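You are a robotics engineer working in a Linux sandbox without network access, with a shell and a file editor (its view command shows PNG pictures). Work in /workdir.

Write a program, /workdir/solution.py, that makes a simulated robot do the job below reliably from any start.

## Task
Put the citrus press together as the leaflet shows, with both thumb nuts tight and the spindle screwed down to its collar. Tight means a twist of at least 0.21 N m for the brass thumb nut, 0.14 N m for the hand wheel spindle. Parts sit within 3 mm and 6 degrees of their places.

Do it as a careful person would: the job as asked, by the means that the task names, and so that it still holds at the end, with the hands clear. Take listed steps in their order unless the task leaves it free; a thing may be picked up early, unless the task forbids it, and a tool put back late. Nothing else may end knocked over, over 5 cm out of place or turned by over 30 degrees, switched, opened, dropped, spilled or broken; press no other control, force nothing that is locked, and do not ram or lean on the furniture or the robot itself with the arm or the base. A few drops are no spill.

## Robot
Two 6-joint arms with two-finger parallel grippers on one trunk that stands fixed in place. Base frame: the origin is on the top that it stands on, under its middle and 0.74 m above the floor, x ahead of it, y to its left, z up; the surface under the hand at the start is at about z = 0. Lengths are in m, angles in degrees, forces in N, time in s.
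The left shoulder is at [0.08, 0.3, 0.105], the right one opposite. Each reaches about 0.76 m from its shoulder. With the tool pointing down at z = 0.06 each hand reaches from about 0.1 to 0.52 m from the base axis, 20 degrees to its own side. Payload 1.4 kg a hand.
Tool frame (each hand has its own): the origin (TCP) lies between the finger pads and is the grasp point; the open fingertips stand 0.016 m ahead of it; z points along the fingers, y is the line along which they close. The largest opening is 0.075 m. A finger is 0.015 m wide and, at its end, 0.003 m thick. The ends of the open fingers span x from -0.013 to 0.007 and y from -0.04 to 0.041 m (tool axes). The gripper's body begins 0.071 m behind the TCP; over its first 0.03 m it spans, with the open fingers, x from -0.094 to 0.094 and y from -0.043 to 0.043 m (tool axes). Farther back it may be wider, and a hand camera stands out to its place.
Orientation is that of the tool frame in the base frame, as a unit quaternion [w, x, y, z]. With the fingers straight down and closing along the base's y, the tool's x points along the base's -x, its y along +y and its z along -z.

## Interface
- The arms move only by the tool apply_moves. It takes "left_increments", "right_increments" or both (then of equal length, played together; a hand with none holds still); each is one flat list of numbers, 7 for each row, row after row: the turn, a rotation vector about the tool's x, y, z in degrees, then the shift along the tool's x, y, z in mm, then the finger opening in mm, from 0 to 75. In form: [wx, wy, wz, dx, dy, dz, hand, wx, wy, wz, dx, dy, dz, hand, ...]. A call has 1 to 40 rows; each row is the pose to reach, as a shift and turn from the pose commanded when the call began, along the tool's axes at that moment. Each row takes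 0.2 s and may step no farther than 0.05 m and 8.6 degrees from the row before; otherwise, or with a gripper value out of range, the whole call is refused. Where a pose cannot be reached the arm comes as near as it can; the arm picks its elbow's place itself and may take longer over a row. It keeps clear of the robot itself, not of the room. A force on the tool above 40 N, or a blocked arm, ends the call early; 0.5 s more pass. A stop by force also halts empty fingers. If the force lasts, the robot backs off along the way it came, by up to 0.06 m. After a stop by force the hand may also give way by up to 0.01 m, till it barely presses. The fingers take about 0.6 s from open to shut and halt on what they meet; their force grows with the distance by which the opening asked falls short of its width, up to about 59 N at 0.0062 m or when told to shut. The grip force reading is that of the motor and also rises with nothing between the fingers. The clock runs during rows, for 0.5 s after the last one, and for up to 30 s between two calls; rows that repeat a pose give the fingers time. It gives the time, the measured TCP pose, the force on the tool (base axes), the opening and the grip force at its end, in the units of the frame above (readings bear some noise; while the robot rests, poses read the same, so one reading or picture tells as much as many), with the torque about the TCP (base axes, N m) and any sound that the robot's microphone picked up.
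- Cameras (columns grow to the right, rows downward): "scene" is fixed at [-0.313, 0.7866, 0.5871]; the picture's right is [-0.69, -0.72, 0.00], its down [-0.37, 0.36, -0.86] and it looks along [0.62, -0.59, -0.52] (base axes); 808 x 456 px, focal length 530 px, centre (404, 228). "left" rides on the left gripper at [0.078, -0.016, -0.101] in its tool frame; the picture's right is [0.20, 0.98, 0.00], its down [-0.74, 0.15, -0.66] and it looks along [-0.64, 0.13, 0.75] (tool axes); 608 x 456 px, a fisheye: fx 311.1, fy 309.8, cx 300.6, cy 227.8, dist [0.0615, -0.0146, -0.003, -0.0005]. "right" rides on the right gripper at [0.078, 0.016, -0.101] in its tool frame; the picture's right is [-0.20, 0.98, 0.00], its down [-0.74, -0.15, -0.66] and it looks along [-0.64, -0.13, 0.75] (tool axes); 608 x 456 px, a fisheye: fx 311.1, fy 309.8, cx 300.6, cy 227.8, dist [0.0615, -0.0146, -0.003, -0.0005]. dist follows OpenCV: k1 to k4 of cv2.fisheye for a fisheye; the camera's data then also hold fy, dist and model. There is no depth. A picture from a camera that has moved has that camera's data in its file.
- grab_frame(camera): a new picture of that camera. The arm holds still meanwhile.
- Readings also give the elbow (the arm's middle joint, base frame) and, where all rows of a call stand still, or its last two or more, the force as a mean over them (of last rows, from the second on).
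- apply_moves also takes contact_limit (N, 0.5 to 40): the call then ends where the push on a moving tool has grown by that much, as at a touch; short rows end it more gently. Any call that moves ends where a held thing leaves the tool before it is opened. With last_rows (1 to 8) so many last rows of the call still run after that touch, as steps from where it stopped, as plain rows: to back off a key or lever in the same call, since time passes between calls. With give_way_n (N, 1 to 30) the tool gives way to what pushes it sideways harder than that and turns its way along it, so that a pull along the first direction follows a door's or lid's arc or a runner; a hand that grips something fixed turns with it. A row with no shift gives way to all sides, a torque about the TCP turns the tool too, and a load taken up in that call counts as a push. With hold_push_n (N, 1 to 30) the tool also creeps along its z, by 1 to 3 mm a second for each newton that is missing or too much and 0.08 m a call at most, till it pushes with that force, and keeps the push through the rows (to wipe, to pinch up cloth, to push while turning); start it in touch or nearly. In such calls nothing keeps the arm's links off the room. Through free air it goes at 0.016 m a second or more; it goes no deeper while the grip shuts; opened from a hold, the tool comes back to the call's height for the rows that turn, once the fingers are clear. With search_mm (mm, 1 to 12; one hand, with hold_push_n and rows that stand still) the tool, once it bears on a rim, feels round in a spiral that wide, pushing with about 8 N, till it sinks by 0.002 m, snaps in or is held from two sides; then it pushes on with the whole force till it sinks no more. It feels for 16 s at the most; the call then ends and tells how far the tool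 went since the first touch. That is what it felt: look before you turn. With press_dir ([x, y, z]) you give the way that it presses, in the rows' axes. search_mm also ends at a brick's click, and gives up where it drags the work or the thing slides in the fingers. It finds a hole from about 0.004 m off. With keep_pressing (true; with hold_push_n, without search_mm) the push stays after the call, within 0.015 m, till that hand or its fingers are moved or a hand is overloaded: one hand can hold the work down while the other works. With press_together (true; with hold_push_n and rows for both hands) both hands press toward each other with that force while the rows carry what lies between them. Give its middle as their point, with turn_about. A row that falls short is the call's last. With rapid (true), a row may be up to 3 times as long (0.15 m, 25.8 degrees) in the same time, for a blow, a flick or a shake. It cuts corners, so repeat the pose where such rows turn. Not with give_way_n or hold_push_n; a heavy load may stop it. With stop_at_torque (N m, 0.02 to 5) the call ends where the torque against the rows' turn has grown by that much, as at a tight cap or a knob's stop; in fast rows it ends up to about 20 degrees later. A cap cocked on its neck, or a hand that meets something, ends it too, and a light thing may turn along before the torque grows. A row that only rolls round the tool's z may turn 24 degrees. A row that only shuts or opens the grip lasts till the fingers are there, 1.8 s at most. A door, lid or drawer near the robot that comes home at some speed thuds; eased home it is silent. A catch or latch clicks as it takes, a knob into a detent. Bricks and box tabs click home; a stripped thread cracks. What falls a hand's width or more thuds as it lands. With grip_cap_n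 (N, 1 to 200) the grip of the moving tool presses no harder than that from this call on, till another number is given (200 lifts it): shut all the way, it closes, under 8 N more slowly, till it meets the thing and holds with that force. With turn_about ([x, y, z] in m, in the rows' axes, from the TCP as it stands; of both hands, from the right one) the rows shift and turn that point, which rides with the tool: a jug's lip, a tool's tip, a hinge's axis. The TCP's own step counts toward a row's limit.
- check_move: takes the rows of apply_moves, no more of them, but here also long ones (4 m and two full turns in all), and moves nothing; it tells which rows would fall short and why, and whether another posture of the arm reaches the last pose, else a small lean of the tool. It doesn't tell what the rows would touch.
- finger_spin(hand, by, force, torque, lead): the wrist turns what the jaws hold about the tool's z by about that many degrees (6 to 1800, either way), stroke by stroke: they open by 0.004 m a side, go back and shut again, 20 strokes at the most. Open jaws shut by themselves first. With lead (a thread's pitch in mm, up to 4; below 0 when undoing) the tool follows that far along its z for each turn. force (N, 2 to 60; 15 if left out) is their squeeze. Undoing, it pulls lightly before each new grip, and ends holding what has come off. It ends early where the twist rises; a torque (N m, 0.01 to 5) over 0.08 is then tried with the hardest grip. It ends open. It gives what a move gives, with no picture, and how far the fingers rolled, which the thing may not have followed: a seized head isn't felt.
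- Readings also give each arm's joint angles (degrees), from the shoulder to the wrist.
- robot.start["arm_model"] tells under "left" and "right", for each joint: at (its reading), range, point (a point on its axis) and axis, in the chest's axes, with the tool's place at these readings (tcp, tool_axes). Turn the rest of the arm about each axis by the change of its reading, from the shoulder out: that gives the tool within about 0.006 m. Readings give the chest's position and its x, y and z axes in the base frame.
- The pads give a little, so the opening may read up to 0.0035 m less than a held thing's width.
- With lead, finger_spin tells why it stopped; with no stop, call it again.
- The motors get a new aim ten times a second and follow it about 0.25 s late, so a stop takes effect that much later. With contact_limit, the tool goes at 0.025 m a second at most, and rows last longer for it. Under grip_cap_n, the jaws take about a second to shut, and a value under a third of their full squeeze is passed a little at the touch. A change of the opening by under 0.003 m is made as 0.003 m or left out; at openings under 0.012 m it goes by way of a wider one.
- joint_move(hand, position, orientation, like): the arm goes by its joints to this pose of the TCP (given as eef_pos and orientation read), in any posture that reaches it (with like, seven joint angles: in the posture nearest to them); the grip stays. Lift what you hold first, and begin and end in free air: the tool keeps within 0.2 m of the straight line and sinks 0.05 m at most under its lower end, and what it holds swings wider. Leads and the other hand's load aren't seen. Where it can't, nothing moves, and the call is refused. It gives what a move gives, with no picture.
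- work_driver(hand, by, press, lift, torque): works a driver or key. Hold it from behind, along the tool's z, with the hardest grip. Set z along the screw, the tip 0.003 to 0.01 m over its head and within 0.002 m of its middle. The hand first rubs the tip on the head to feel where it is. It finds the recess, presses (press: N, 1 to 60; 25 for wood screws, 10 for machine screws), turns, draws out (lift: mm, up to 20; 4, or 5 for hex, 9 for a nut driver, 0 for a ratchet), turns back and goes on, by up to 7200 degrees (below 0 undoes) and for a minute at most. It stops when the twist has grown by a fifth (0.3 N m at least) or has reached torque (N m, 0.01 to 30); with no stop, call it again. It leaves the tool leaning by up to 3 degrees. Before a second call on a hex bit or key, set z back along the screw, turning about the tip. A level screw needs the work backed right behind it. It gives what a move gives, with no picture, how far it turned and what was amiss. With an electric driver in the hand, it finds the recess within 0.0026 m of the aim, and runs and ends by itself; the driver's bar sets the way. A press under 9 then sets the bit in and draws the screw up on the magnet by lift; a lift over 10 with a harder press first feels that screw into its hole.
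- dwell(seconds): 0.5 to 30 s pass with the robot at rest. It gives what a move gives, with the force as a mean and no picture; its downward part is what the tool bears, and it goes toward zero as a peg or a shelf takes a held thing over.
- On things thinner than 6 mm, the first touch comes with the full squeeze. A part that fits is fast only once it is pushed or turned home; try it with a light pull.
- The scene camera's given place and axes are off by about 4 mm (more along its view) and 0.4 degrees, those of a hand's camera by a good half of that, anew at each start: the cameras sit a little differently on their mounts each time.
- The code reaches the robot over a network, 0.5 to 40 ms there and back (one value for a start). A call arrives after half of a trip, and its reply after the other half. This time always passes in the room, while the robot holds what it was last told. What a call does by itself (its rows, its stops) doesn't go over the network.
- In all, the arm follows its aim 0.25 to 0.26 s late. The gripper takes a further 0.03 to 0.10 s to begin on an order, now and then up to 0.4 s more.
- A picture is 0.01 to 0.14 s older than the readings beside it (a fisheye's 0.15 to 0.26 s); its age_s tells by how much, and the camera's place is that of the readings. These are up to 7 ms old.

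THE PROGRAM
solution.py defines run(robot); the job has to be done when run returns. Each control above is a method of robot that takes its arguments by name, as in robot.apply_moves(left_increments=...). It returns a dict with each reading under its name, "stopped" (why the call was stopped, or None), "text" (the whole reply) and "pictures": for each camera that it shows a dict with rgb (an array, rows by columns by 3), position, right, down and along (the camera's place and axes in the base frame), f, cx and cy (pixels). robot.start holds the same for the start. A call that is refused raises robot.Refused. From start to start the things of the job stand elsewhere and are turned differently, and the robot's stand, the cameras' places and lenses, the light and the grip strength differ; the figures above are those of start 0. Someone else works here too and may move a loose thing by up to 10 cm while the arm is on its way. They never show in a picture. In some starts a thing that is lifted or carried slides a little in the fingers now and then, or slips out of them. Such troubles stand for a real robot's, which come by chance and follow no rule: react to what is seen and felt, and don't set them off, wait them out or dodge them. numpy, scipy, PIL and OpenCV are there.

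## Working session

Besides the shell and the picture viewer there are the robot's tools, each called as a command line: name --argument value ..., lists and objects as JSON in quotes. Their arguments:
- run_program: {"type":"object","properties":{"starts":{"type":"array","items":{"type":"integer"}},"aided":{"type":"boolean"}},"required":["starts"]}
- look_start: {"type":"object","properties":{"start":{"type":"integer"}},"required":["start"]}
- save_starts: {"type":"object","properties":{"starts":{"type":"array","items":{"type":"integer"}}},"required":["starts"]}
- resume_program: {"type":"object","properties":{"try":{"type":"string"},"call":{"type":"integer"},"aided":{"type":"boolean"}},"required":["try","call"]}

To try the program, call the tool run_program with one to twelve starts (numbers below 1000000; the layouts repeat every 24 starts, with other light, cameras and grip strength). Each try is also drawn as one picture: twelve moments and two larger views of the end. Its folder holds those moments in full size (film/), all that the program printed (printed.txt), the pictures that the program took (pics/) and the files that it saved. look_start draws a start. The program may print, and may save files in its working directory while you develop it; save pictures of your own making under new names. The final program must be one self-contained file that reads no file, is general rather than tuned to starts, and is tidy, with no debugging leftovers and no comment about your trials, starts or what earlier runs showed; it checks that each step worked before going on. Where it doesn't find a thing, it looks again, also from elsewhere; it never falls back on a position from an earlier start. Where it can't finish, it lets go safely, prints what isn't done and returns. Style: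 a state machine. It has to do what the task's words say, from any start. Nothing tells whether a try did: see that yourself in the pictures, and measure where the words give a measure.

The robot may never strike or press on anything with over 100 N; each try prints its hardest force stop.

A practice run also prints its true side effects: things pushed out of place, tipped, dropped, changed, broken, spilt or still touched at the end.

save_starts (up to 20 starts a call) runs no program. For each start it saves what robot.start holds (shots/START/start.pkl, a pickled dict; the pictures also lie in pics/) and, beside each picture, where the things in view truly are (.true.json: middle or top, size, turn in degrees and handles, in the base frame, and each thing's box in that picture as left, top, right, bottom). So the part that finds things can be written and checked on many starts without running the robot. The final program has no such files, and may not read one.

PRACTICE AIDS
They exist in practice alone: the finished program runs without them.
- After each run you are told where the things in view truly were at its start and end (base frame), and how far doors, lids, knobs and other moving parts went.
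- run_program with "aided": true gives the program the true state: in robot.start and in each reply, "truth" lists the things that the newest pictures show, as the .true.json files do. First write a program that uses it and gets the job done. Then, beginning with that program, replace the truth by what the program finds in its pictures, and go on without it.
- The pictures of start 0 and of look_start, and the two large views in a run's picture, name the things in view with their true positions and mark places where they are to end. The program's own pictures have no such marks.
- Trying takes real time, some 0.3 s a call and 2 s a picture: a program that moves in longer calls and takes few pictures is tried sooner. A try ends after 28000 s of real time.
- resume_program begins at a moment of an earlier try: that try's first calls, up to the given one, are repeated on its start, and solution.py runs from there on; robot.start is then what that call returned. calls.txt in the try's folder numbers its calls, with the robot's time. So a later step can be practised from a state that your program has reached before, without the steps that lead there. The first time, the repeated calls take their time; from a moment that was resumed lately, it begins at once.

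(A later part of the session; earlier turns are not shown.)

```bash
cd /workdir; cat src/90_job.py
```

```text
# ---------------------------------------------------------------------------------------------
# The job
# ---------------------------------------------------------------------------------------------
GRIP_FORCE = 55
RUNNING_GRIP = 8  # N; with this grip the pads slip on a threaded part before it is tight
FELT_TWIST = 0.2  # N m; a smaller twist cannot be told from the joints' friction
ENTRY = 7.0  # a part is lined up this far above where it has to find its way in
SLIDE = (1.5, 9, 1.5, 4, 0.4, 4)  # the twist by which a part may slide between the pads
SETBACKS = 8  # so many things may go wrong in one step


@dataclass(eq=False)
class Errand:
    """One arm taking one part from its place to its seat or, if a spot is given, to that spot."""
    thing: Thing
    arm: Arm = None
    hold: Hold = None
    start: Place = None
    spot: Place = None
    target: np.ndarray = None  # the tool pose that the hand is going to, or working at
    turned: np.ndarray = field(default_factory=shift)  # the part's turn about its own z there
    span: float = 0.0  # how far the hand can swing it clockwise from there
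    grasped: np.ndarray = None  # the part's pose in the tool before it was lifted
    width: float = 0.0  # the opening with which it is held
    clear: float = 0.0  # the height to which it has to be lifted straight to be free
    watched: bool = False  # the other hand's camera looks on
    shove: np.ndarray = None  # if given, the part is not taken, but pushed aside by this shift
    attempts: int = 0


class Job:
    """Each state is a method that returns the next state, or None at the end."""

    def __init__(self, robot):
        self.scene = Scene(robot.start)
        self.planner = Planner(self.scene)
        self.rig = Rig(robot, self.scene, self.planner)
        self.lookout = Lookout(self.scene, self.planner, self.rig)
        self.steps, self.errand, self.failed, self.setbacks = list(STEPS), None, None, 0

    def run(self, state):
        while state and self.setbacks < 2 * SETBACKS:
            try:
                state = state()
            except Setback as setback:
                print(f'{state.__name__}: {setback}')
                self.failed, self.setbacks, state = state.__name__, self.setbacks + 1, self.recover
        print('Not done: ' + ', '.join(step.kind.name for step in self.steps) if self.steps else 'The press is put together.')

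    # --- getting to know the table ---

    def get_up(self):
        for arm in self.scene.arms:
            self.rig.rise(arm)
        return self.find_base

    def find_base(self):
        """Find the base, the leaflet and the wall, keeping within the room that is known to be free."""
        scene, lookout = self.scene, self.lookout
        leaflet, = scene.all(LEAFLET)
        for _ in range(6):
            known = len(lookout.views)
            lookout.near = None if leaflet.pose is None else carry(leaflet.pose, [(40, -150, 0)])[0]
            lookout.sweep(scene.arms[::-1] if known else scene.arms, 4 if leaflet.pose is None else 2)
            if scene.base.pose is not None:
                scene.calibrate(lookout.views[known:])
            elif not scene.detect_base(lookout.views):
                continue
            if scene.detect_wall(lookout.views):
                self.planner.floor, lookout.near = SLEEVE_TOPS, None
                lookout.study_base(scene.arms[::-1], 3)
                return self.find_parts
        raise Setback('the base or the leaflet is not to be seen')

    def find_parts(self):
        scene, lookout = self.scene, self.lookout
        for _ in range(4):
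            lookout.sweep(scene.arms, 3)
            overhead = Overhead(scene, lookout.views)
            scene.walls = scene.wall_behind(*scene.all(LEAFLET), overhead)
            lookout.recognise(overhead)
            if not lookout.missing():
                break
        return self.choose

    def search(self):
        """Look for the part that is needed next, from new places each time: on the table, and on its seat."""
        scene, lookout, kind = self.scene, self.lookout, self.steps[0].kind
        self.planner.floor = SLEEVE_TOPS
        arms = sorted(scene.arms, key=lambda arm: length(arm.tool()[:3, 3] - lookout.near))
        for attempt in range(6):
            lookout.sweep([arms[attempt % 2]], 3)
            lookout.recognise(Overhead(scene, lookout.views))
            missing = [thing for thing in lookout.missing() if thing.kind is kind]
            if attempt and missing and missing[0].dropped and self.inspect(missing[0], self.seat().world):
                self.errand = Errand(missing[0])
                return self.check
            for thing in missing:
                thing.dropped |= attempt > 1
            if not lookout.missing() or attempt and self.candidates():
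                return self.choose
        raise Setback(f'the {kind.name} is not to be found')

    def candidates(self):
        """The parts that could be used for the next step."""
        return [thing for thing in self.scene.known() if thing.kind is self.steps[0].kind and not thing.fitted]

    def lose(self, things):
        """Forget where these things are, and look for them again."""
        print(f'Looking again for the {things[0].name}.')
        self.lookout.begin(things[0].world()[:3, 3])
        self.errand, self.setbacks = None, self.setbacks + 1
        for thing in things:
            thing.pose = thing.holder = None
        return self.search

    def observe(self, arm, thing, *spreads, frame=None, least=None):
        """Take a picture to find a thing that may have shifted, and measure the rest. Returns as `refit`."""
        scene, view = self.scene, self.rig.look(arm)
        found = scene.refit(view, thing, spreads, frame, least)
        base = scene.measure(view, [other for other in scene.known() if other is not thing]).get(scene.base)
        if base and base.count > 80 and base.agreement < BASE.agreement:
            scene.refit(view, scene.base, [(0, 0, 4, 12, 12, 0), (0, 0, 12, 60, 60, 0)], least=0.42)
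        return found

    # --- taking a part ---

    def seat(self):
        step, base = self.steps[0], self.scene.base
        return Place(base.world() @ step.seat, step.narrows[0] + ENTRY - step.seat[Z, 3], base, step.thread is not None)

    def goal(self):
        return self.errand.spot or self.seat()

    def place_of(self, thing):
        """Where a thing is; one that is in the press comes out the way it went in."""
        world, seat = thing.world(), self.seat()
        return Place(world, max(seat.rise - (world - seat.world)[Z, 3], 10) if thing.holder else LIFT, thing.holder)

    def choose(self):
        """Plan the next errand."""
        self.errand, self.planner.floor = None, CRUISE
        if not self.steps or self.setbacks >= SETBACKS:
            return self.finish
        planner, seat, things = self.planner, self.seat(), self.candidates()
        things = [thing for thing in things if thing.holder] or things
        if not things:
            self.lookout.begin(seat.world[:3, 3])
            return self.search
        if seat.threaded and things[0].holder:
            self.errand = Errand(things[0])
            return self.take_up
        takings = {thing: planner.takings(thing, self.place_of(thing)) for thing in things}
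        plans = [(*plan, None, thing) for thing in things if (plan := planner.transfer(thing, takings[thing], seat))]
        if max((plan[0] for plan in plans), default=0) < 22:
            plans += [(plan[0] - 4, *plan[1:], thing) for thing in things if (plan := planner.stopover(thing, takings[thing], seat))]
        if plans:
            _, arm, hold, spot, thing = max(plans, key=lambda plan: plan[0])
            self.errand = Errand(thing, arm, hold, self.place_of(thing), spot)
            return self.reach
        planner.shunned = []
        if things[0].holder:
            raise Setback(f'no hand can take the {things[0].name} out again')
        if self.setbacks % 2 and (shove := planner.shove(things[0])):
            self.errand = Errand(things[0], *shove[:2], self.place_of(things[0]), shove=shove[2])
            return self.reach
        return self.lose(things[:1] + [other for other in self.scene.known() if other.kind.holds and not other.holder
                                       and 0 < length((other.pose - things[0].pose)[:2, 3]) < 150])

    def approach(self, hold, tools, ease, rise):
        """Take the hand to above the easiest of the tool poses to which there is a way. Returns its index."""
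        errand, rig = self.errand, self.rig
        arm, thing = errand.arm, errand.thing
        rig.park(self.scene.other(arm))
        for index, lane in self.planner.accesses(arm, thing, hold, tools, ease, rise):
            errand.target, errand.turned = tools[index], thing.kind.turns()[index]
            way = lane + [shift(z=rise) @ tools[index]]
            if rig.travel(arm, arm.solve(way[0]), None if arm.load else gape(hold.width)):
                rig.glide(arm, way[1:])
                return index
        raise Setback(f'the {arm.name} hand finds no way there for the {thing.name}')

    def still_there(self):
        """Measure the part that is to be taken, as it may have been moved. Returns False if it is gone."""
        thing, world = self.errand.thing, self.errand.thing.world()
        leaning = world[Z, Z] < 0.99
        frame = shift(*carry(world, [thing.kind.patch])[0]) @ turn(Z, heading(world[:3, Z]))
        spread = (0, 4 * leaning, 6 * (leaning or thing.kind.period > 0), 8, 8, 0)
        return self.observe(self.errand.arm, thing, spread, frame=frame) is not False

    def reach(self):
        """Put the open fingers round the part, and see that it is still there."""
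        errand, rig, planner = self.errand, self.rig, self.planner
        arm, thing, hold, rise = errand.arm, errand.thing, errand.hold, errand.start.rise
        (tools,), (ease,) = planner.options(arm, thing, thing.world(), rise, [hold])
        self.approach(hold, tools, ease if errand.shove is None else np.ones(1), rise)
        for _ in range(3):
            if not self.still_there():
                return self.lose([thing])
            tool = thing.world() @ errand.turned @ hold.tool
            if planner.clearance(arm, arm.solve(tool), gape(hold.width), ignore=[thing])[0] < -1.5:
                raise Setback(f'there is no room for the hand at the {thing.name}')
            rig.settle(arm, shift(z=rise) @ tool, [(0, 0, 0)], 2.5)
            opening = planner.widest(arm, tool, rise, thing, hold.width)
            rig.glide(arm, [tool], 8, grip=opening if abs(opening - arm.grip) > 3 else None)
            if self.still_there():
                target = thing.world() @ errand.turned @ hold.tool
                if length((target - tool)[:3, 3]) < 3.5 and rig.settle(arm, target, [(0, 0, 10)], 1.4, 0.7) < 3.5:
                    return self.grasp if errand.shove is None else self.push_aside
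            rig.glide(arm, [shift(z=rise) @ tool], 10)
        raise Setback(f'the fingers do not get round the {thing.name}')

    def push_aside(self):
        """Push a part that no hand can take away from its neighbours, and look where it has got to."""
        errand = self.errand
        end = errand.shove @ errand.arm.tool()
        self.rig.glide(errand.arm, [end], 3)
        self.rig.glide(errand.arm, [shift(z=errand.start.rise) @ end], 8)
        return self.lose([errand.thing])

    def grasp(self):
        errand, rig, scene = self.errand, self.rig, self.scene
        arm, thing, hold = errand.arm, errand.thing, errand.hold
        rig.shut(arm, GRIP_FORCE)
        dbg('  gripped', thing.name, round(arm.opening, 1), 'of', hold.width)
        if not max(hold.width - 5, 1) < arm.opening < hold.width + 3:
            raise Setback(f'the fingers have not closed on the {thing.name} as they should')
        tool, world = arm.tool(), thing.world()
        aside = carry(inverse(tool) @ world @ errand.turned, [hold.tool[:3, 3]])[0, Y]
        scene.put(thing, tool @ shift(y=-aside) @ inverse(tool) @ world, arm, [1.5, 2, 1.5, 1, 0.4, 1], tool @ shift(z=9))
        scene.loosen(thing, [0, 0, 3 * bool(thing.kind.period), 0, 0, 0])
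        arm.load, errand.grasped, errand.width = thing, thing.pose, arm.opening
        errand.start.world, errand.clear = world, world[Z, 3] + errand.start.rise
        rig.glide(arm, [shift(z=rise) @ tool for rise in (errand.start.rise / 3, errand.start.rise)], 8)
        return self.deliver

    def holding(self):
        return self.errand.arm.opening > max(self.errand.width - 6, 1)

    def see_load(self):
        """See that the part is still in the hand, and measure it there, as it may have slid."""
        arm, thing = self.errand.arm, self.errand.thing
        if not self.holding():
            raise Setback(f'the {thing.name} is not in the hand')
        found = self.observe(arm, thing, SLIDE, (3, 25, 3, 8, 0.4, 8), frame=arm.tool() @ shift(z=9), least=0.24)
        dbg('  in hand', found, twist_of(thing.pose @ inverse(self.errand.grasped)).round(1))
        if found is False and not self.errand.spot:
            raise Setback(f'the {thing.name} does not show where it should in the hand')

    # --- setting it down ---

    def present_hold(self):
        """How the part is held; on the table, one that has sagged in the fingers comes to lie as it was taken."""
        errand = self.errand
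        return Hold(inverse(errand.grasped if errand.spot else errand.thing.pose), errand.hold.width, 0)

    def tool_for(self, height):
        """The tool pose that has the part so high above its goal."""
        return shift(z=height) @ self.goal().world @ self.errand.turned @ self.present_hold().tool

    def height(self):
        """How far the part is above its seat."""
        return (self.errand.thing.world() - self.seat().world)[Z, 3]

    def key_points(self):
        """The points of the part, in its own axes, that must be in line."""
        return [(POST, 0, 0), (-POST, 0, 0)] if self.errand.thing.kind.period else [(0, 0, 0)]

    def deliver(self):
        """Take the part to above its goal."""
        self.see_load()
        errand, goal, hold = self.errand, self.goal(), self.present_hold()
        errand.clear = 0
        (tools,), (ease,) = self.planner.placings(errand.arm, errand.thing, goal, [hold])
        index = self.approach(hold, tools, ease, goal.rise)
        errand.clear = goal.world[Z, 3] + goal.rise
        if goal.threaded:
            errand.span = self.planner.swings(errand.arm, errand.thing, goal.world, goal.rise, [hold])[1][0, index]
        return self.set_down if errand.spot else self.line_up

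    def set_down(self):
        if not self.holding():
            raise Setback(f'the {self.errand.thing.name} is not in the hand')
        self.rig.glide(self.errand.arm, [self.tool_for(0)], 6, push=0)
        return self.release

    def watch(self, points):
        """Have the free hand's camera look at some points, across the line of sight of the working one's."""
< truncated lines 289-355 >
...nk(4)
        self.see_load()
        self.rig.settle(errand.arm, self.tool_for(2), carry(errand.thing.pose, [(0, 0, 0)]), 0.6)
        dbg('  hover', (errand.thing.world() - self.goal().world)[:3, 3])
        if self.height() > 3.5:
            self.sink(0, 4)
        return self.release

    def release(self):
        errand, rig, scene = self.errand, self.rig, self.scene
        arm, thing, goal = errand.arm, errand.thing, self.goal()
        free = (1, 1, 0) if self.steps[0].loose else (0, 0, goal.threaded)
        world = shift(*(thing.world() - goal.world)[:3, 3] * free) @ goal.world @ errand.turned
        rig.open(arm, gape(errand.hold.width))
        arm.load = None
        if goal.holder:
            scene.put(thing, world, goal.holder, [0.7, 0.7, 0.2 * bool(thing.kind.period), 0.7, 0.7, 0.7])
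            scene.loosen(scene.base, [0, 0, 0.05, 0.15, 0.15, 0])
        else:
            scene.put(thing, world, None, [0.02, 0.02, 2, 2, 2, 0.5])
        self.withdraw(arm, thing)
        return self.choose if errand.spot else self.check

    def withdraw(self, arm, thing):
        """Take the open hand straight up off a part, and on to where it has room."""
        if arm.opening < gape(self.errand.hold.width) - 4:
            raise Setback(f'the {arm.name} hand has not let go of the {thing.name}')
        tool, planner = arm.tool(), self.planner
        top = load_balls(thing, thing.world())[:, Z].max()
        lifted = shift(z=np.arange(6, max(top + 28 - tool[Z, 3], 19), 6)) @ tool
        for _ in range(2):
            gaps = planner.clearance(arm, arm.solve(lifted), arm.opening, ignore=[thing])
            for pose in lifted[np.minimum.accumulate(gaps) > np.clip(gaps[0] - 2, -10, 0)][::-1]:
                lane = planner.lane(arm, pose, arm.opening, alone=False)
                if lane is not None:
                    self.rig.glide(arm, [pose] + lane, 12)
                    return
            self.rig.park(self.scene.other(arm))
        self.rig.glide(arm, [tool @ shift(z=-40)], 10)

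    # --- threads ---

    def swing(self, start, end, lift=0.0, pace=8.0, **manner):
        """Swing the hand round the thread, between two angles clockwise of where its strokes begin.

        Returns whether the twist ended the swing.
        """
        errand, pitch = self.errand, self.steps[0].thread.pitch
        arm, shares = errand.arm, easing(int(abs(end - start) / pace + 0.99) or 1)
        heights = self.height() - pitch * shares * max(end - start, 0) / 360
        heights = np.maximum(heights, 0) + lift * np.minimum(1, 5 * np.minimum(shares, 1 - shares))
        poses = shift(z=heights) @ self.seat().world @ errand.turned @ turn(Z, -start - shares * (end - start))
        cut = self.rig.lead(arm, poses @ (self.present_hold() if arm.load else errand.hold).tool, **manner) or ''
        if cut and 'the torque grew' not in cut and 'left the tool' not in cut:
            raise Setback(f'the {arm.name} arm was stopped ({cut})')
        return 'the torque grew' in cut

    def swung(self):
        """How far clockwise of the strokes' beginning the hand is."""
        errand = self.errand
        return -twist_of(errand.arm.tool() @ inverse(self.seat().world @ errand.turned @ errand.hold.tool))[Z]

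    def stroke_start(self):
        errand = self.errand
        return shift(z=max(self.height(), 0)) @ self.seat().world @ errand.turned @ errand.hold.tool

    def swing_back(self):
        """Open the fingers, and take them back round the part to where a stroke begins."""
        errand, opening = self.errand, gape(self.errand.hold.width + SWING_ROOM)
        for _ in range(3):
            if self.swung() > 6 or errand.arm.opening < opening - 4:
                self.swing(self.swung(), 0, lift=2 * (self.swung() > 6), grip=opening)
        if self.rig.settle(errand.arm, self.stroke_start(), [(0, 0, 9)], 2, 1.2) > 4.5:
            raise Setback(f'the fingers do not come to rest round the {errand.thing.name}')

    def start_thread(self):
        """Push the part onto its thread and give it a first turn."""
        errand = self.errand
        for _ in range(4):
            height = self.height()
            self.rig.glide(errand.arm, [self.tool_for(height - 1)], 3, push=3)
            dbg('  push', round(self.height(), 2))
            if self.height() > height - 1.5:
                break
        self.swing(0, errand.span, pace=5, push=3)
        dbg('  started', errand.span, round(self.height(), 2))
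        return self.release

    def take_up(self):
        """Put the hand that can swing farthest round a part that sits on its thread."""
        errand, seat = self.errand, self.seat()
        plan = self.planner.best_swing(errand.thing, seat)
        if not plan:
            self.planner.shunned = []
            raise Setback(f'no hand can turn the {errand.thing.name}')
        errand.arm, errand.hold, tools, spans = plan
        index = self.approach(errand.hold, tools, spans - spans.max() + 20, min(self.height() + 20, seat.rise))
        errand.span = spans[index]
        dbg('  swing', errand.arm.name, 'tilt %.0f' % angle_between(errand.hold.tool[:3, 2], -np.eye(3)[2]), errand.span)
        self.see_thread()
        self.rig.glide(errand.arm, [self.stroke_start()], 6, grip=gape(errand.hold.width + SWING_ROOM))
        self.swing_back()
        return self.screw

    def see_thread(self):
        """Measure how far down its thread the part is."""
        thing = self.errand.thing
        self.scene.put(thing, shift(z=self.height()) @ self.seat().world, self.scene.base, [0.3, 0.3, 0, 0.3, 0.3, 0.2])
        if self.observe(self.errand.arm, thing, (1, 1, 0, 0, 0, 6)) is False:
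            raise Setback(f'the {thing.name} does not show on its thread')

    def screw(self):
        """Run the part down stroke by stroke, and see that it sinks."""
        errand, pitch = self.errand, self.steps[0].thread.pitch
        arm, thing, advance = errand.arm, errand.thing, pitch * errand.span / 360
        pushes, stalls, misses = 0 if errand.attempts else 2, 0, 0
        while stalls < 4:
            height = self.height()
            needed = max(int((height + 0.3) / advance) + 1, 3 if errand.attempts or stalls else 1)
            for stroke in range(min(needed, 5)):
                push = 1.5 * (1 + stalls) * (stroke < pushes)
                self.swing(0, errand.span, push=push, grip=0, grip_cap_n=RUNNING_GRIP + 3 * push)
                dbg('  stroke %.1f' % self.height(), 'open %.1f' % arm.opening, 'swung %.0f' % self.swung(), 'Tz %.2f' % self.twist())
                if arm.opening > errand.hold.width - 6:
                    thing.pose = shift(z=-np.clip(pitch * self.swung() / 360, 0, max(self.height(), 0))) @ thing.pose
                elif (misses := misses + 1) > 2:
                    raise Setback(f'the fingers do not hold the {thing.name}')
                self.swing_back()
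            self.see_thread()
            dbg('  height %.2f' % self.height(), 'of %.2f' % (height - min(needed, 5) * advance), tr(thing.name))
            stalled = height - self.height() < 0.4 * min(needed, 5) * advance
            if self.height() < 2.5 and (needed <= 5 or stalled):
                return self.tighten
            pushes, stalls = (5, stalls + 1) if stalled else (0, 0)
        raise Setback(f'the {thing.name} does not go down its thread')

    def twist(self):
        """The torque (N m) about the thread that the hand reads."""
        arm = self.errand.arm
        return (arm.torque + np.cross((arm.tool() - self.seat().world)[:3, 3] / 1000, arm.force))[Z]

    def tighten(self):
        """Turn the part slowly with a firm grip, till its twist is felt in two strokes running."""
        errand, thread = self.errand, self.steps[0].thread
        span, manner, firm = min(errand.span, 45), dict(pace=2, push=0, relax=False), []
        self.swing(0, span, **manner)
        friction = self.twist()
        self.swing_back()
        while len(firm) < 2 or firm[-1] != firm[-2] and len(firm) < 6:
            self.rig.shut(errand.arm, thread.grip)
            if errand.arm.opening < errand.hold.width - 6:
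                raise Setback(f'the fingers have lost the {errand.thing.name}')
            stopped = self.swing(0, span, stop_at_torque=4 * thread.twist, **manner)
            firm.append(stopped or self.twist() - friction > max(thread.twist, FELT_TWIST))
            dbg('  tighten', stopped, 'swung %.0f' % self.swung(), 'Tz %.2f - %.2f' % (self.twist(), friction), 'grip', self.rig.robot.last[errand.arm.name + '_gripper_force'])
            self.swing_back()
            dbg('   ', tr(errand.thing.name) if self.rig.look(errand.arm) else '')
        errand.attempts += 1
        # A part that has stayed down through several rounds of strokes is as tight as the firm grip makes it.
        if not all(firm[-2:]) and errand.attempts < 4:
            return self.screw
        errand.thing.tight = True
        self.withdraw(errand.arm, errand.thing)
        return self.check

    # --- checking and putting right ---

    def inspect(self, thing, world):
        """Look from two sides for a part at about that pose in the press. Returns whether it is there."""
        scene, before, sights = self.scene, (thing.pose, thing.holder), []
        scene.put(thing, world, scene.base, np.full(6, 0.2))
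        points = carry(world, load_balls(thing, shift())[::3, :3])
        for arm in sorted(scene.arms, key=lambda arm: length((arm.tool() - world)[:3, 3])) * 2:
            q = self.planner.viewpoint(arm, points, (140, 280), sights, (8, 45), [thing])
            if q is not None and self.rig.travel(arm, q, OPEN):
                if self.observe(arm, thing, self.seat_spread(0.2 if sights else 1)):
                    sights.append(world[:3, 3] - (arm.tool() @ arm.mount)[:3, 3])
            if len(sights) == 2:
                break
        if not sights:
            thing.pose, thing.holder = before
        return bool(sights)

    def seat_spread(self, share=1.0):
        """How far off its seat a part may have come to rest."""
        step = self.steps[0]
        return share * np.array([2, 4, 1, 2, 2, 8] if step.kind.period else [2, 2, 0, 4, 4, 12 if step.thread else 6])

    def sits(self):
        """Whether the part is on its seat or, if it is yet to be tightened, on its thread."""
        thing, step = self.errand.thing, self.steps[0]
        points = carry(inverse(step.seat) @ thing.pose, self.key_points())
        rise, aside = points[:, Z].max(), length(points.mean(0)[:2])
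        dbg('  sits rise %.1f aside %.1f' % (rise, aside), 'tilt %.1f' % angle_between(thing.pose[:3, Z], np.eye(3)[Z]), tr(thing.name, 0.03))
        highest = 2.5 if not step.thread else 3 if thing.tight else step.narrows[0] - step.seat[Z, 3]
        return -6 < rise < highest and aside < (2.3 + 0.4 * self.setbacks if step.loose else 5.5)

    def check(self):
        """See that the part sits as it should; if it does not, the step is done again."""
        errand, scene, step = self.errand, self.scene, self.steps[0]
        thing, world = errand.thing, errand.thing.world()
        arms = scene.arms if errand.watched else [errand.arm] if errand.arm else []
        found = False
        for arm in sorted(arms, key=lambda arm: arm is errand.arm):
            found = self.observe(arm, thing, self.seat_spread(0.2 if found else 1)) or found
        if arms and not (found and self.sits()) and not self.inspect(thing, world):
            thing.dropped, thing.tight = True, False
            return self.lose([thing])
        if not self.sits():
            thing.tight = False
            raise Setback(f'the {thing.name} does not sit as it should')
        if thing.tight or not step.thread:
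            thing.fitted, self.planner.shunned, self.setbacks = True, [], 0
            self.steps.pop(0)
        return self.choose

    def recover(self):
        """After a setback: get the hand free, and see what has become of the part."""
        errand, rig = self.errand, self.rig
        if not self.scene.wall_found:
            return self.find_base if self.setbacks < SETBACKS else None
        if not errand or not errand.arm:
            return self.choose
        arm, thing = errand.arm, errand.thing
        errand.watched = False
        rig.park(self.scene.other(arm))
        if arm.load and self.holding():
            return self.retreat
        if self.failed != 'check':
            self.shun()
        dropped, arm.load = arm.load, None
        if dropped:
            self.scene.put(thing, thing.world(), None, np.zeros(6))
        rig.open(arm, max(arm.opening, gape(errand.hold.width)))
        if self.failed != 'check' and length((arm.tool() - thing.world())[:3, 3]) < thing.kind.shape.size + 60:
            self.withdraw(arm, thing)
        thing.dropped, self.errand = thing.dropped or bool(dropped), None
        return self.lose([thing]) if dropped else self.choose

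    def shun(self):
        if self.errand.target is not None:
            self.planner.shunned.append((self.errand.arm, self.errand.target))

    def retreat(self):
        """With the part still in the hand: let it go where it is safe, or else lift it clear for a new attempt."""
        errand = self.errand
        arm, lift = errand.arm, errand.clear - errand.thing.world()[Z, 3]
        errand.attempts += 1
        if errand.attempts > 1 or self.failed == 'grasp':
            self.shun()
        if self.failed == 'grasp':
            errand.spot, errand.turned = errand.start, shift()
            return self.set_down
        if self.failed in ('start_thread', 'release') or self.failed == 'retreat' and lift > ENTRY + 3:
            return self.release
        if self.failed == 'lower':  # it was not where it was thought to be
            self.scene.loosen(errand.thing, SLIDE, arm.tool() @ shift(z=9))
            errand.thing.agreement = 1.0
        if lift > 0 and self.failed != 'retreat':
            self.rig.glide(arm, [shift(z=lift) @ arm.tool()], 8)
        again = errand.attempts < (2 if self.failed == 'deliver' else 3) and self.setbacks < SETBACKS
        return self.deliver if again and not errand.spot else self.set_aside

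    def set_aside(self):
        """Pick a spot on the table for a part that the hand cannot fit as it holds it."""
        errand = self.errand
        hold = Hold(inverse(errand.grasped), errand.hold.width, 0)
        for spot in [*self.planner.spots(errand.thing), errand.start]:
            (tools,), (ease,) = self.planner.placings(errand.arm, errand.thing, spot, [hold])
            if spot is errand.start or any(self.planner.accesses(errand.arm, errand.thing, hold, tools, ease - 20, spot.rise)):
                errand.spot = spot
                return self.deliver

    def finish(self):
        for arm in self.scene.arms:
            self.rig.park(arm)


def run(robot):
    job = Job(robot)
    job.run(job.get_up)
```

```bash
cd /workdir; sed -n 285,358p src/90_job.py; cat src/30_arm.py
```

```text
        return self.release

    def watch(self, points):
        """Have the free hand's camera look at some points, across the line of sight of the working one's."""
        errand, planner, seat = self.errand, self.planner, self.seat()
        arm, watcher = errand.arm, self.scene.other(errand.arm)
        above, swung = self.tool_for(seat.rise), seat.world @ turn(Z, -np.linspace(0, errand.span, 4)) @ inverse(seat.world)
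        tools = [self.tool_for(0), self.tool_for(seat.rise / 2), shift(z=25) @ above, *(swung[1:] @ above)[:3 * seat.threaded]]
        arm.ahead = [q for q in arm.solve(np.array(tools)) if arm.leeway(q) > 0]
        sight, q = np.mean(points, 0) - (arm.tool() @ arm.mount)[:3, 3], None
        for distances in ((130, 230), (230, 400)):
            if q is None:
                q = planner.viewpoint(watcher, points, distances, [sight], (5, 55), [errand.thing, self.scene.base])
        arm.ahead = []
        return q is not None and self.rig.travel(watcher, q, OPEN)

    def line_up(self):
        """Bring the part right over its way in, as seen by both hands' cameras."""
        errand, rig, scene = self.errand, self.rig, self.scene
        arm, thing, rise, play = errand.arm, errand.thing, self.seat().rise, self.steps[0].play
        if play < 2.5 and not errand.watched:
            errand.watched = self.watch(np.vstack([carry(thing.world(), self.key_points()) + [0, 0, z] for z in (-12, 0, 12)]))
        tolerance = max(0.7, 0.35 * play)
        for rounds in range(3):
            self.see_load()
            if errand.watched:
                self.observe(scene.other(arm), thing, (0.5, 3, 0.5, 2, 0.3, 2), frame=arm.tool() @ shift(z=9))
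            points = carry(thing.pose, self.key_points())
            miss = length((carry(arm.tool(), points) - carry(self.tool_for(rise), points)) * [1, 1, 0.3]).max()
            dbg('  miss', round(miss, 2), 'sd', np.sqrt(np.diag(scene.doubt(thing, (0, 0, 0), scene.base))).round(2))
            rig.settle(arm, self.tool_for(rise), points, tolerance)
            if miss < tolerance + 0.8 + 0.5 * rounds:
                break
        return self.lower

    def sink(self, height, slack=2.0):
        """Lower the part to a height above its seat, jiggling it under a light push if it catches.

        Once it has been jiggled, it may stay above that height by the slack.
        """
        errand, rig = self.errand, self.rig
        arm, thing = errand.arm, errand.thing
        for radius in (0, 1.2, 2.2, 3.2):
            if radius:
                share = np.linspace(0, 1, 21)[1:]
                around, size = 5 * np.pi * share, radius * np.minimum(1, 3 * np.minimum(share, 1 - share))
                centre = shift(*thing.world()[:3, 3])
                swing = turn(Z, 0.6 * size * np.sin(around * 0.6) * bool(thing.kind.period))
                sway = shift(size * np.cos(around), size * np.sin(around)) @ centre @ swing @ inverse(centre)
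                rig.glide(arm, sway @ self.tool_for(self.height()), 3, push=2 + radius / 2)
            if not radius or self.height() > height + 2:
                rig.glide(arm, [self.tool_for(height)], 3 if self.height() - height < 30 else 8, push=min(radius, 1))
            dbg('  sink', height, 'radius', radius, '->', round(self.height(), 2), (thing.world() - self.goal().world)[:2, 3])
            if not self.holding():
                raise Setback(f'the {thing.name} is not in the hand')
            if self.height() < height + (max(slack, 2) if radius else 2):
                return
        raise Setback(f'the {thing.name} does not go down')

    def lower(self):
        """Lower the part through each of its narrows, and then onto its seat or its thread."""
        errand, step = self.errand, self.steps[0]
        entered = np.array(step.narrows) - step.seat[Z, 3] - 5
        for height in entered[entered > 4]:
            self.sink(height)
        if step.thread:
            return self.start_thread
        if not step.loose:
            self.sink(0, min(entered[-1], 10))
            return self.release
        self.sink(4)
        self.see_load()
        self.rig.settle(errand.arm, self.tool_for(2), carry(errand.thing.pose, [(0, 0, 0)]), 0.6)
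        dbg('  hover', (errand.thing.world() - self.goal().world)[:3, 3])
# ---------------------------------------------------------------------------------------------
# The arms: kinematics, calibration and bulk
# ---------------------------------------------------------------------------------------------
UPPER_ARM, FOREARM, FOREARM_RISE, WRIST_LINK = 264.0, 245.0, 60.0, 74.0
WRIST_TO_TOOL = turn(Y, 90) @ shift(44, 0, 166.3)
JOINT_AXES = (Z, Y, Y, Y, Z, X)
STIFFNESS = np.radians([80, 80, 80, 10, 10, 10])  # N m per degree
FRICTION = np.array([0.3, 0.6, 0.45, 0.65, 0.45, 0.35])  # degrees by which a moving joint trails
LINK_MASSES = ((1, 1.4, (0, 0, 132)), (2, 0.9, (147, 0, 91)), (3, 0.45, (74, 0, 50)), (4, 0.4, (0, 0, 0)),
               (5, 0.55, (70, 0, -8)))  # link, kg, centre

# What is calibrated for each arm, with its expected value and spread: each joint's zero, its sag
# per N m, its backlash, its passing error, and the twists of the arm's foot and of the camera.
ZERO, SAG, BACKLASH, PASSING, FOOT, MOUNT = (slice(i, i + 6) for i in range(0, 36, 6))
CALIBRATION, CALIBRATION_SPREAD = np.array([
    [(0, 0, 0, 0, 0, 0), (0.6, 0.7, 0.7, 2.8, 2.3, 2.8)],
    [(0.08, 0.05, 0.03, 0.24, 0.10, 0.03), (0.04, 0.02, 0.02, 0.08, 0.05, 0.03)],
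    [(0.09, 0.06, 0, 0.05, 0.17, 0.07), (0.04, 0.04, 0.01, 0.08, 0.04, 0.04)],
    [(0, 0, 0, 0, 0, 0), (0.08, 0.06, 0.06, 0.12, 0.12, 0.12)],
    [(0, -1, 0, 0, 0, -1.5), (0.3, 0.45, 0.2, 10, 5, 2.5)],
    [(0, 0, 0, 0, 0, 0), (0.25, 0.25, 0.25, 2, 2, 2)]]).transpose(1, 0, 2).reshape(2, -1)

OPEN = 75.0
FINGER_BALLS = np.array([(4.5, 1, 13.5, 2.5), (-5.5, 1, 13.5, 2.5), (1, 1, 4, 5), (-8, 1, 4, 5), (0, 4, -10, 7),
                         (-12, 4, -10, 7), (-23, 4, -12, 6), (-2, 9, -28, 10), (-20, 9, -28, 10), (-37, 8, -30, 9),
                         (-5, 12, -48, 13), (-28, 12, -48, 13), (-52, 12, -50, 13), (-76, 12, -58, 13),
                         (-5, 12, -66, 13)], float)
FINGER_SHAPE = Shape(
    Block([(x, y, 17) for x in (8.5, -9) for y in (-1, 4.5)] + [(x, y, -15) for x in (8.5, -40) for y in (-1, 8.5)]),
    Block([(x, y, -15) for x in (8.5, -40) for y in (-1, 8.5)]
          + [(x, y, z) for x in (8.5, -80) for y in (-1, 25.5) for z in (-55, -74)]))
PALM_SHAPE = Shape(box((-94, 9), (-48, 48), (-100, -63)))
LINK_BALLS = {3: [(74, 0, 65, 37), (39, 0, 45, 30), (0, 0, 0, 40)],
              2: [(x, 0, 60, 38) for x in (200, 160, 120, 80)] + [(30, 0, 40, 55), (0, 0, 0, 55)],
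              1: [(0, 0, z, 42) for z in (200, 150, 100, 50)]}


def link_poses(root, q):
    """Poses of the six links and of the tool, for joint angles q (... x 6)."""
    offsets = (shift(), shift(20), shift(z=UPPER_ARM) @ turn(Y, -90), shift(FOREARM, 0, FOREARM_RISE),
               shift(WRIST_LINK), shift())
    poses = [root]
    for joint, (offset, axis) in enumerate(zip(offsets, JOINT_AXES)):
        poses.append(poses[-1] @ offset @ turn(axis, q[..., joint]))
    return poses[1:] + [poses[-1] @ WRIST_TO_TOOL]


def joint_angles(root, tool):
    """The joint angles that give a tool pose (or each of an array); NaN where out of reach."""
    wrist = inverse(root) @ tool @ inverse(WRIST_TO_TOOL)
    swing = heading(wrist[..., :3, 3])
    wrist = turn(Z, -swing) @ wrist
    pitch = np.arctan2(-wrist[..., 2, 0], wrist[..., 0, 0])
    out = wrist[..., 0, 3] - 20 - WRIST_LINK * np.cos(pitch)
    up = wrist[..., 2, 3] + WRIST_LINK * np.sin(pitch)
    forearm = np.hypot(FOREARM, FOREARM_RISE)
    bend = (out ** 2 + up ** 2 - UPPER_ARM ** 2 - forearm ** 2) / (2 * UPPER_ARM * forearm)
    bend = np.arccos(np.where(np.abs(bend) <= 1, bend, np.nan))
    shoulder = np.arctan2(out, up) - np.arctan2(forearm * np.sin(bend), UPPER_ARM + forearm * np.cos(bend))
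    elbow = bend + np.arctan2(FOREARM_RISE, FOREARM)
    return np.degrees(np.stack([np.radians(swing), shoulder, elbow, pitch - shoulder - elbow + np.pi / 2,
                                np.arcsin(np.clip(wrist[..., 1, 0], -1, 1)),
                                np.arctan2(-wrist[..., 1, 2], wrist[..., 1, 1])], -1))


def joint_twists(links):
    """The twist in the base frame (6 x 6) that one degree of each joint gives."""
    return np.array([adjoint(link)[:, axis] for link, axis in zip(links, JOINT_AXES)]).T


def weight_torques(links):
    """The torque (N m) with which the arm's own weight loads each joint."""
    torques = np.zeros(links[0].shape[:-2] + (6,))
    for link, mass, centre in LINK_MASSES:
        centre = carry(links[link], [centre])[..., 0, :]
        for joint in range(1, link + 1):
            moment = np.cross(centre - links[joint][..., :3, 3], [0, 0, -0.00981 * mass])
            torques[..., joint] += (moment * links[joint][..., :3, JOINT_AXES[joint]]).sum(-1)
    return torques


def camera_pose(picture):
    axes = np.array([picture['right'], picture['down'], picture['along']]).T
    return pose_of(Rotation.from_matrix(axes).as_matrix(), 1000 * np.asarray(picture['position']))


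class Lens:
    """A hand camera's fisheye."""

    def __init__(self, picture):
        self.focal = np.array([picture['f'], picture['fy']])
        self.centre = np.array([picture['cx'], picture['cy']])
        self.distortion = np.r_[picture['dist'][::-1], 1]
        self.size = np.array(picture['rgb'].shape[1::-1])

    def pixels(self, points):
        """Where points, given in the camera's axes, show in the picture."""
        across = np.hypot(points[..., 0], points[..., 1]) + 1e-9
        angle = np.arctan2(across, points[..., 2])
        radius = angle * np.polyval(self.distortion, np.minimum(angle ** 2, 1.8))
        return points[..., :2] * (radius / across)[..., None] * self.focal + self.centre

    def covers(self, pixels):
        return ((pixels > 4) & (pixels < self.size - 5)).all(-1) & (length(pixels - self.centre) < 0.57 * self.size[0])


class Arm:
    """One arm: its readings, what it was told, and its true pose by the calibration so far.

    Joint angles named q are true ones; `read` and `aim` are as the robot reckons them.
    """

    def __init__(self, name, start, slot):
        self.name, self.side = name, 1 if name == 'left' else -1
        self.slot = slice(slot, slot + len(CALIBRATION))
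        self.calibration = CALIBRATION.copy()
        chest = pose_of(np.array(start['chest axes']).T, 1000 * np.array(start['chest position']))
        self.foot = chest @ shift(60, 300 * self.side, -105)
        self.drawn_root = self.foot @ shift(z=105)
        self.limits = np.array([(-135, 135), (-80, 110), (20, 172), (-88, 88), (-84, 84), (-118, 118)], float)
        self.take(start)
        self.aim, self.grip, self.load = self.read.copy(), OPEN, None
        self.ahead = []  # postures that it is about to take
        self.aside = np.array([110 * self.side, 0, 55, 80, 0, 0], float)  # upright and turned outward
        self.leads = np.array([-FRICTION, FRICTION])  # how far ahead to aim a joint that goes down, or up
        self.lens = Lens(start['pictures'][name])
        self.drawn_mount = inverse(self.drawn_tool(self.read)) @ camera_pose(start['pictures'][name])
        camera = self.drawn_mount[:3, 3]
        self.hand_balls = np.array([(x, y, -82, 23) for x in (-14, -44, -74) for y in (-24, 24)]
                                   + [(-44, 0, z, 33) for z in (-115, -145, -175)]
                                   + [(x, camera[1] * x / 78, -120 + x / 7, 13) for x in (0, 25, 50)]
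                                   + [(*(camera + [6, 0, -7]), 21)])

    def take(self, reply):
        """Take over the readings; the joint angles are refined by the finer reading of the TCP."""
        angles = reply[self.name + '_joint angles']
        read = np.array([-self.side * angles[0], angles[1], angles[3], angles[4], self.side * (angles[5] - 90),
                         -self.side * angles[6]])
        links = link_poses(self.drawn_root, read)
        slopes = (adjoint(shift(*-links[-1][:3, 3])) @ joint_twists(links))[3:]
        missing = 1000 * np.array(reply[self.name + '_eef_pos']) - links[-1][:3, 3]
        self.read = read + slopes.T @ np.linalg.solve(slopes @ slopes.T + np.eye(3), missing)
        self.opening = 1000 * reply[self.name + '_opening']
        self.force, self.torque = np.array(reply[self.name + '_force']), np.array(reply[self.name + '_ft_torque'])

    def drawn_tool(self, read):
        return link_poses(self.drawn_root, read)[-1]

    def error_terms(self, read, lag):
        """What each joint's zero, sag, backlash and passing error add to its reading."""
        torque = weight_torques(link_poses(self.drawn_root, read)) - STIFFNESS * lag
        return np.stack([np.ones_like(torque), torque, np.tanh(torque / 0.1), np.ones_like(torque)], -2)

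    def joint_error(self, read, lag=0.0):
        return (self.error_terms(read, lag) * self.calibration[:FOOT.start].reshape(4, 6)).sum(-2)

    def reading_for(self, q):
        return q - self.joint_error(q - self.calibration[ZERO])

    @property
    def q(self):
        return self.read + self.joint_error(self.read, self.aim - self.read)

    @property
    def root(self):
        return self.foot @ twisted(self.calibration[FOOT]) @ shift(z=105)

    @property
    def mount(self):
        return self.drawn_mount @ twisted(self.calibration[MOUNT])

    def tool(self, q=None):
        return link_poses(self.root, self.q if q is None else q)[-1]

    def solve(self, tool):
        return joint_angles(self.root, tool)

    def yielding(self, q):
        """By how many degrees the joints must be aimed ahead for the tool to push down with 1 N."""
        links = link_poses(self.root, q)
        return -np.degrees((adjoint(shift(*-links[-1][:3, 3])) @ joint_twists(links))[3 + Z]) / 1000 / STIFFNESS

    def leeway(self, q):
        """How many degrees the nearest joint is from its limit."""
        read = q - self.calibration[ZERO]
        room = np.minimum(np.minimum(read, q + 2) - self.limits[:, 0], self.limits[:, 1] - np.maximum(read, q - 2))
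        out = 20 + UPPER_ARM * np.sin(np.radians(q[..., 1])) + FOREARM * np.sin(np.radians(q[..., 1] + q[..., 2]))
        out += WRIST_LINK * np.sin(np.radians(q[..., 1:4].sum(-1))) - FOREARM_RISE * np.cos(np.radians(q[..., 1] + q[..., 2]))
        return np.nan_to_num(np.minimum(room.min(-1), (out - 50) / 4), nan=-90)

    def hand(self, opening):
        """Balls (centre in the tool's axes, and radius) that fill the fingers and the rest of the hand."""
        finger = FINGER_BALLS + [0, opening / 2, 0, 0]
        return np.vstack([finger, finger * [1, -1, 1, 1], self.hand_balls])

    def balls(self, q, opening, load=()):
        """Centres (n x k x 3) and radii of balls that fill a load, the hand and the arm, in this order."""
        links = link_poses(self.root, np.atleast_2d(q))
        sets = [(links[-1], np.vstack([np.reshape(load, (-1, 4)), self.hand(opening)]))]
        sets += [(links[link], np.array(balls, float)) for link, balls in LINK_BALLS.items()]
        return (np.concatenate([carry(pose, balls[:, :3]) for pose, balls in sets], 1),
                np.concatenate([balls[:, 3] for _, balls in sets]))

    def body_gap(self, q):
        """The gap between the hand and the robot's body as the robot guards it: by its readings, with open fingers."""
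        links, hand = link_poses(shift(z=105), np.atleast_2d(q) - self.calibration[ZERO]), self.hand(OPEN)
        x, y, z = np.moveaxis(carry(links[-1], hand[:, :3]), -1, 0)
        across, sideways, up = np.moveaxis(carry(inverse(links[1]) @ links[-1], hand[:, :3]), -1, 0)
        from_middle = np.abs(y + 300 * self.side)
        capsules = ((across, sideways, up, 43), (across, sideways, up - np.clip(up, 0, UPPER_ARM), 35),
                    (x + 60, from_middle, np.maximum(z - 200, 0), 34),
                    (*np.maximum([np.abs(x) - 19, np.abs(from_middle - 300) - 96, z - 51], 0), 12))
        return (np.min([np.sqrt(a * a + b * b + c * c) - radius for a, b, c, radius in capsules], 0) - hand[:, 3]).min(1)


def hand_shapes(tool, opening):
    """The palm and the fingers as (shape, pose) pairs."""
    return [(PALM_SHAPE, tool), (FINGER_SHAPE, tool @ shift(y=opening / 2)),
            (FINGER_SHAPE, tool @ shift(y=-opening / 2) @ np.diag([1.0, -1, 1, 1]))]
```

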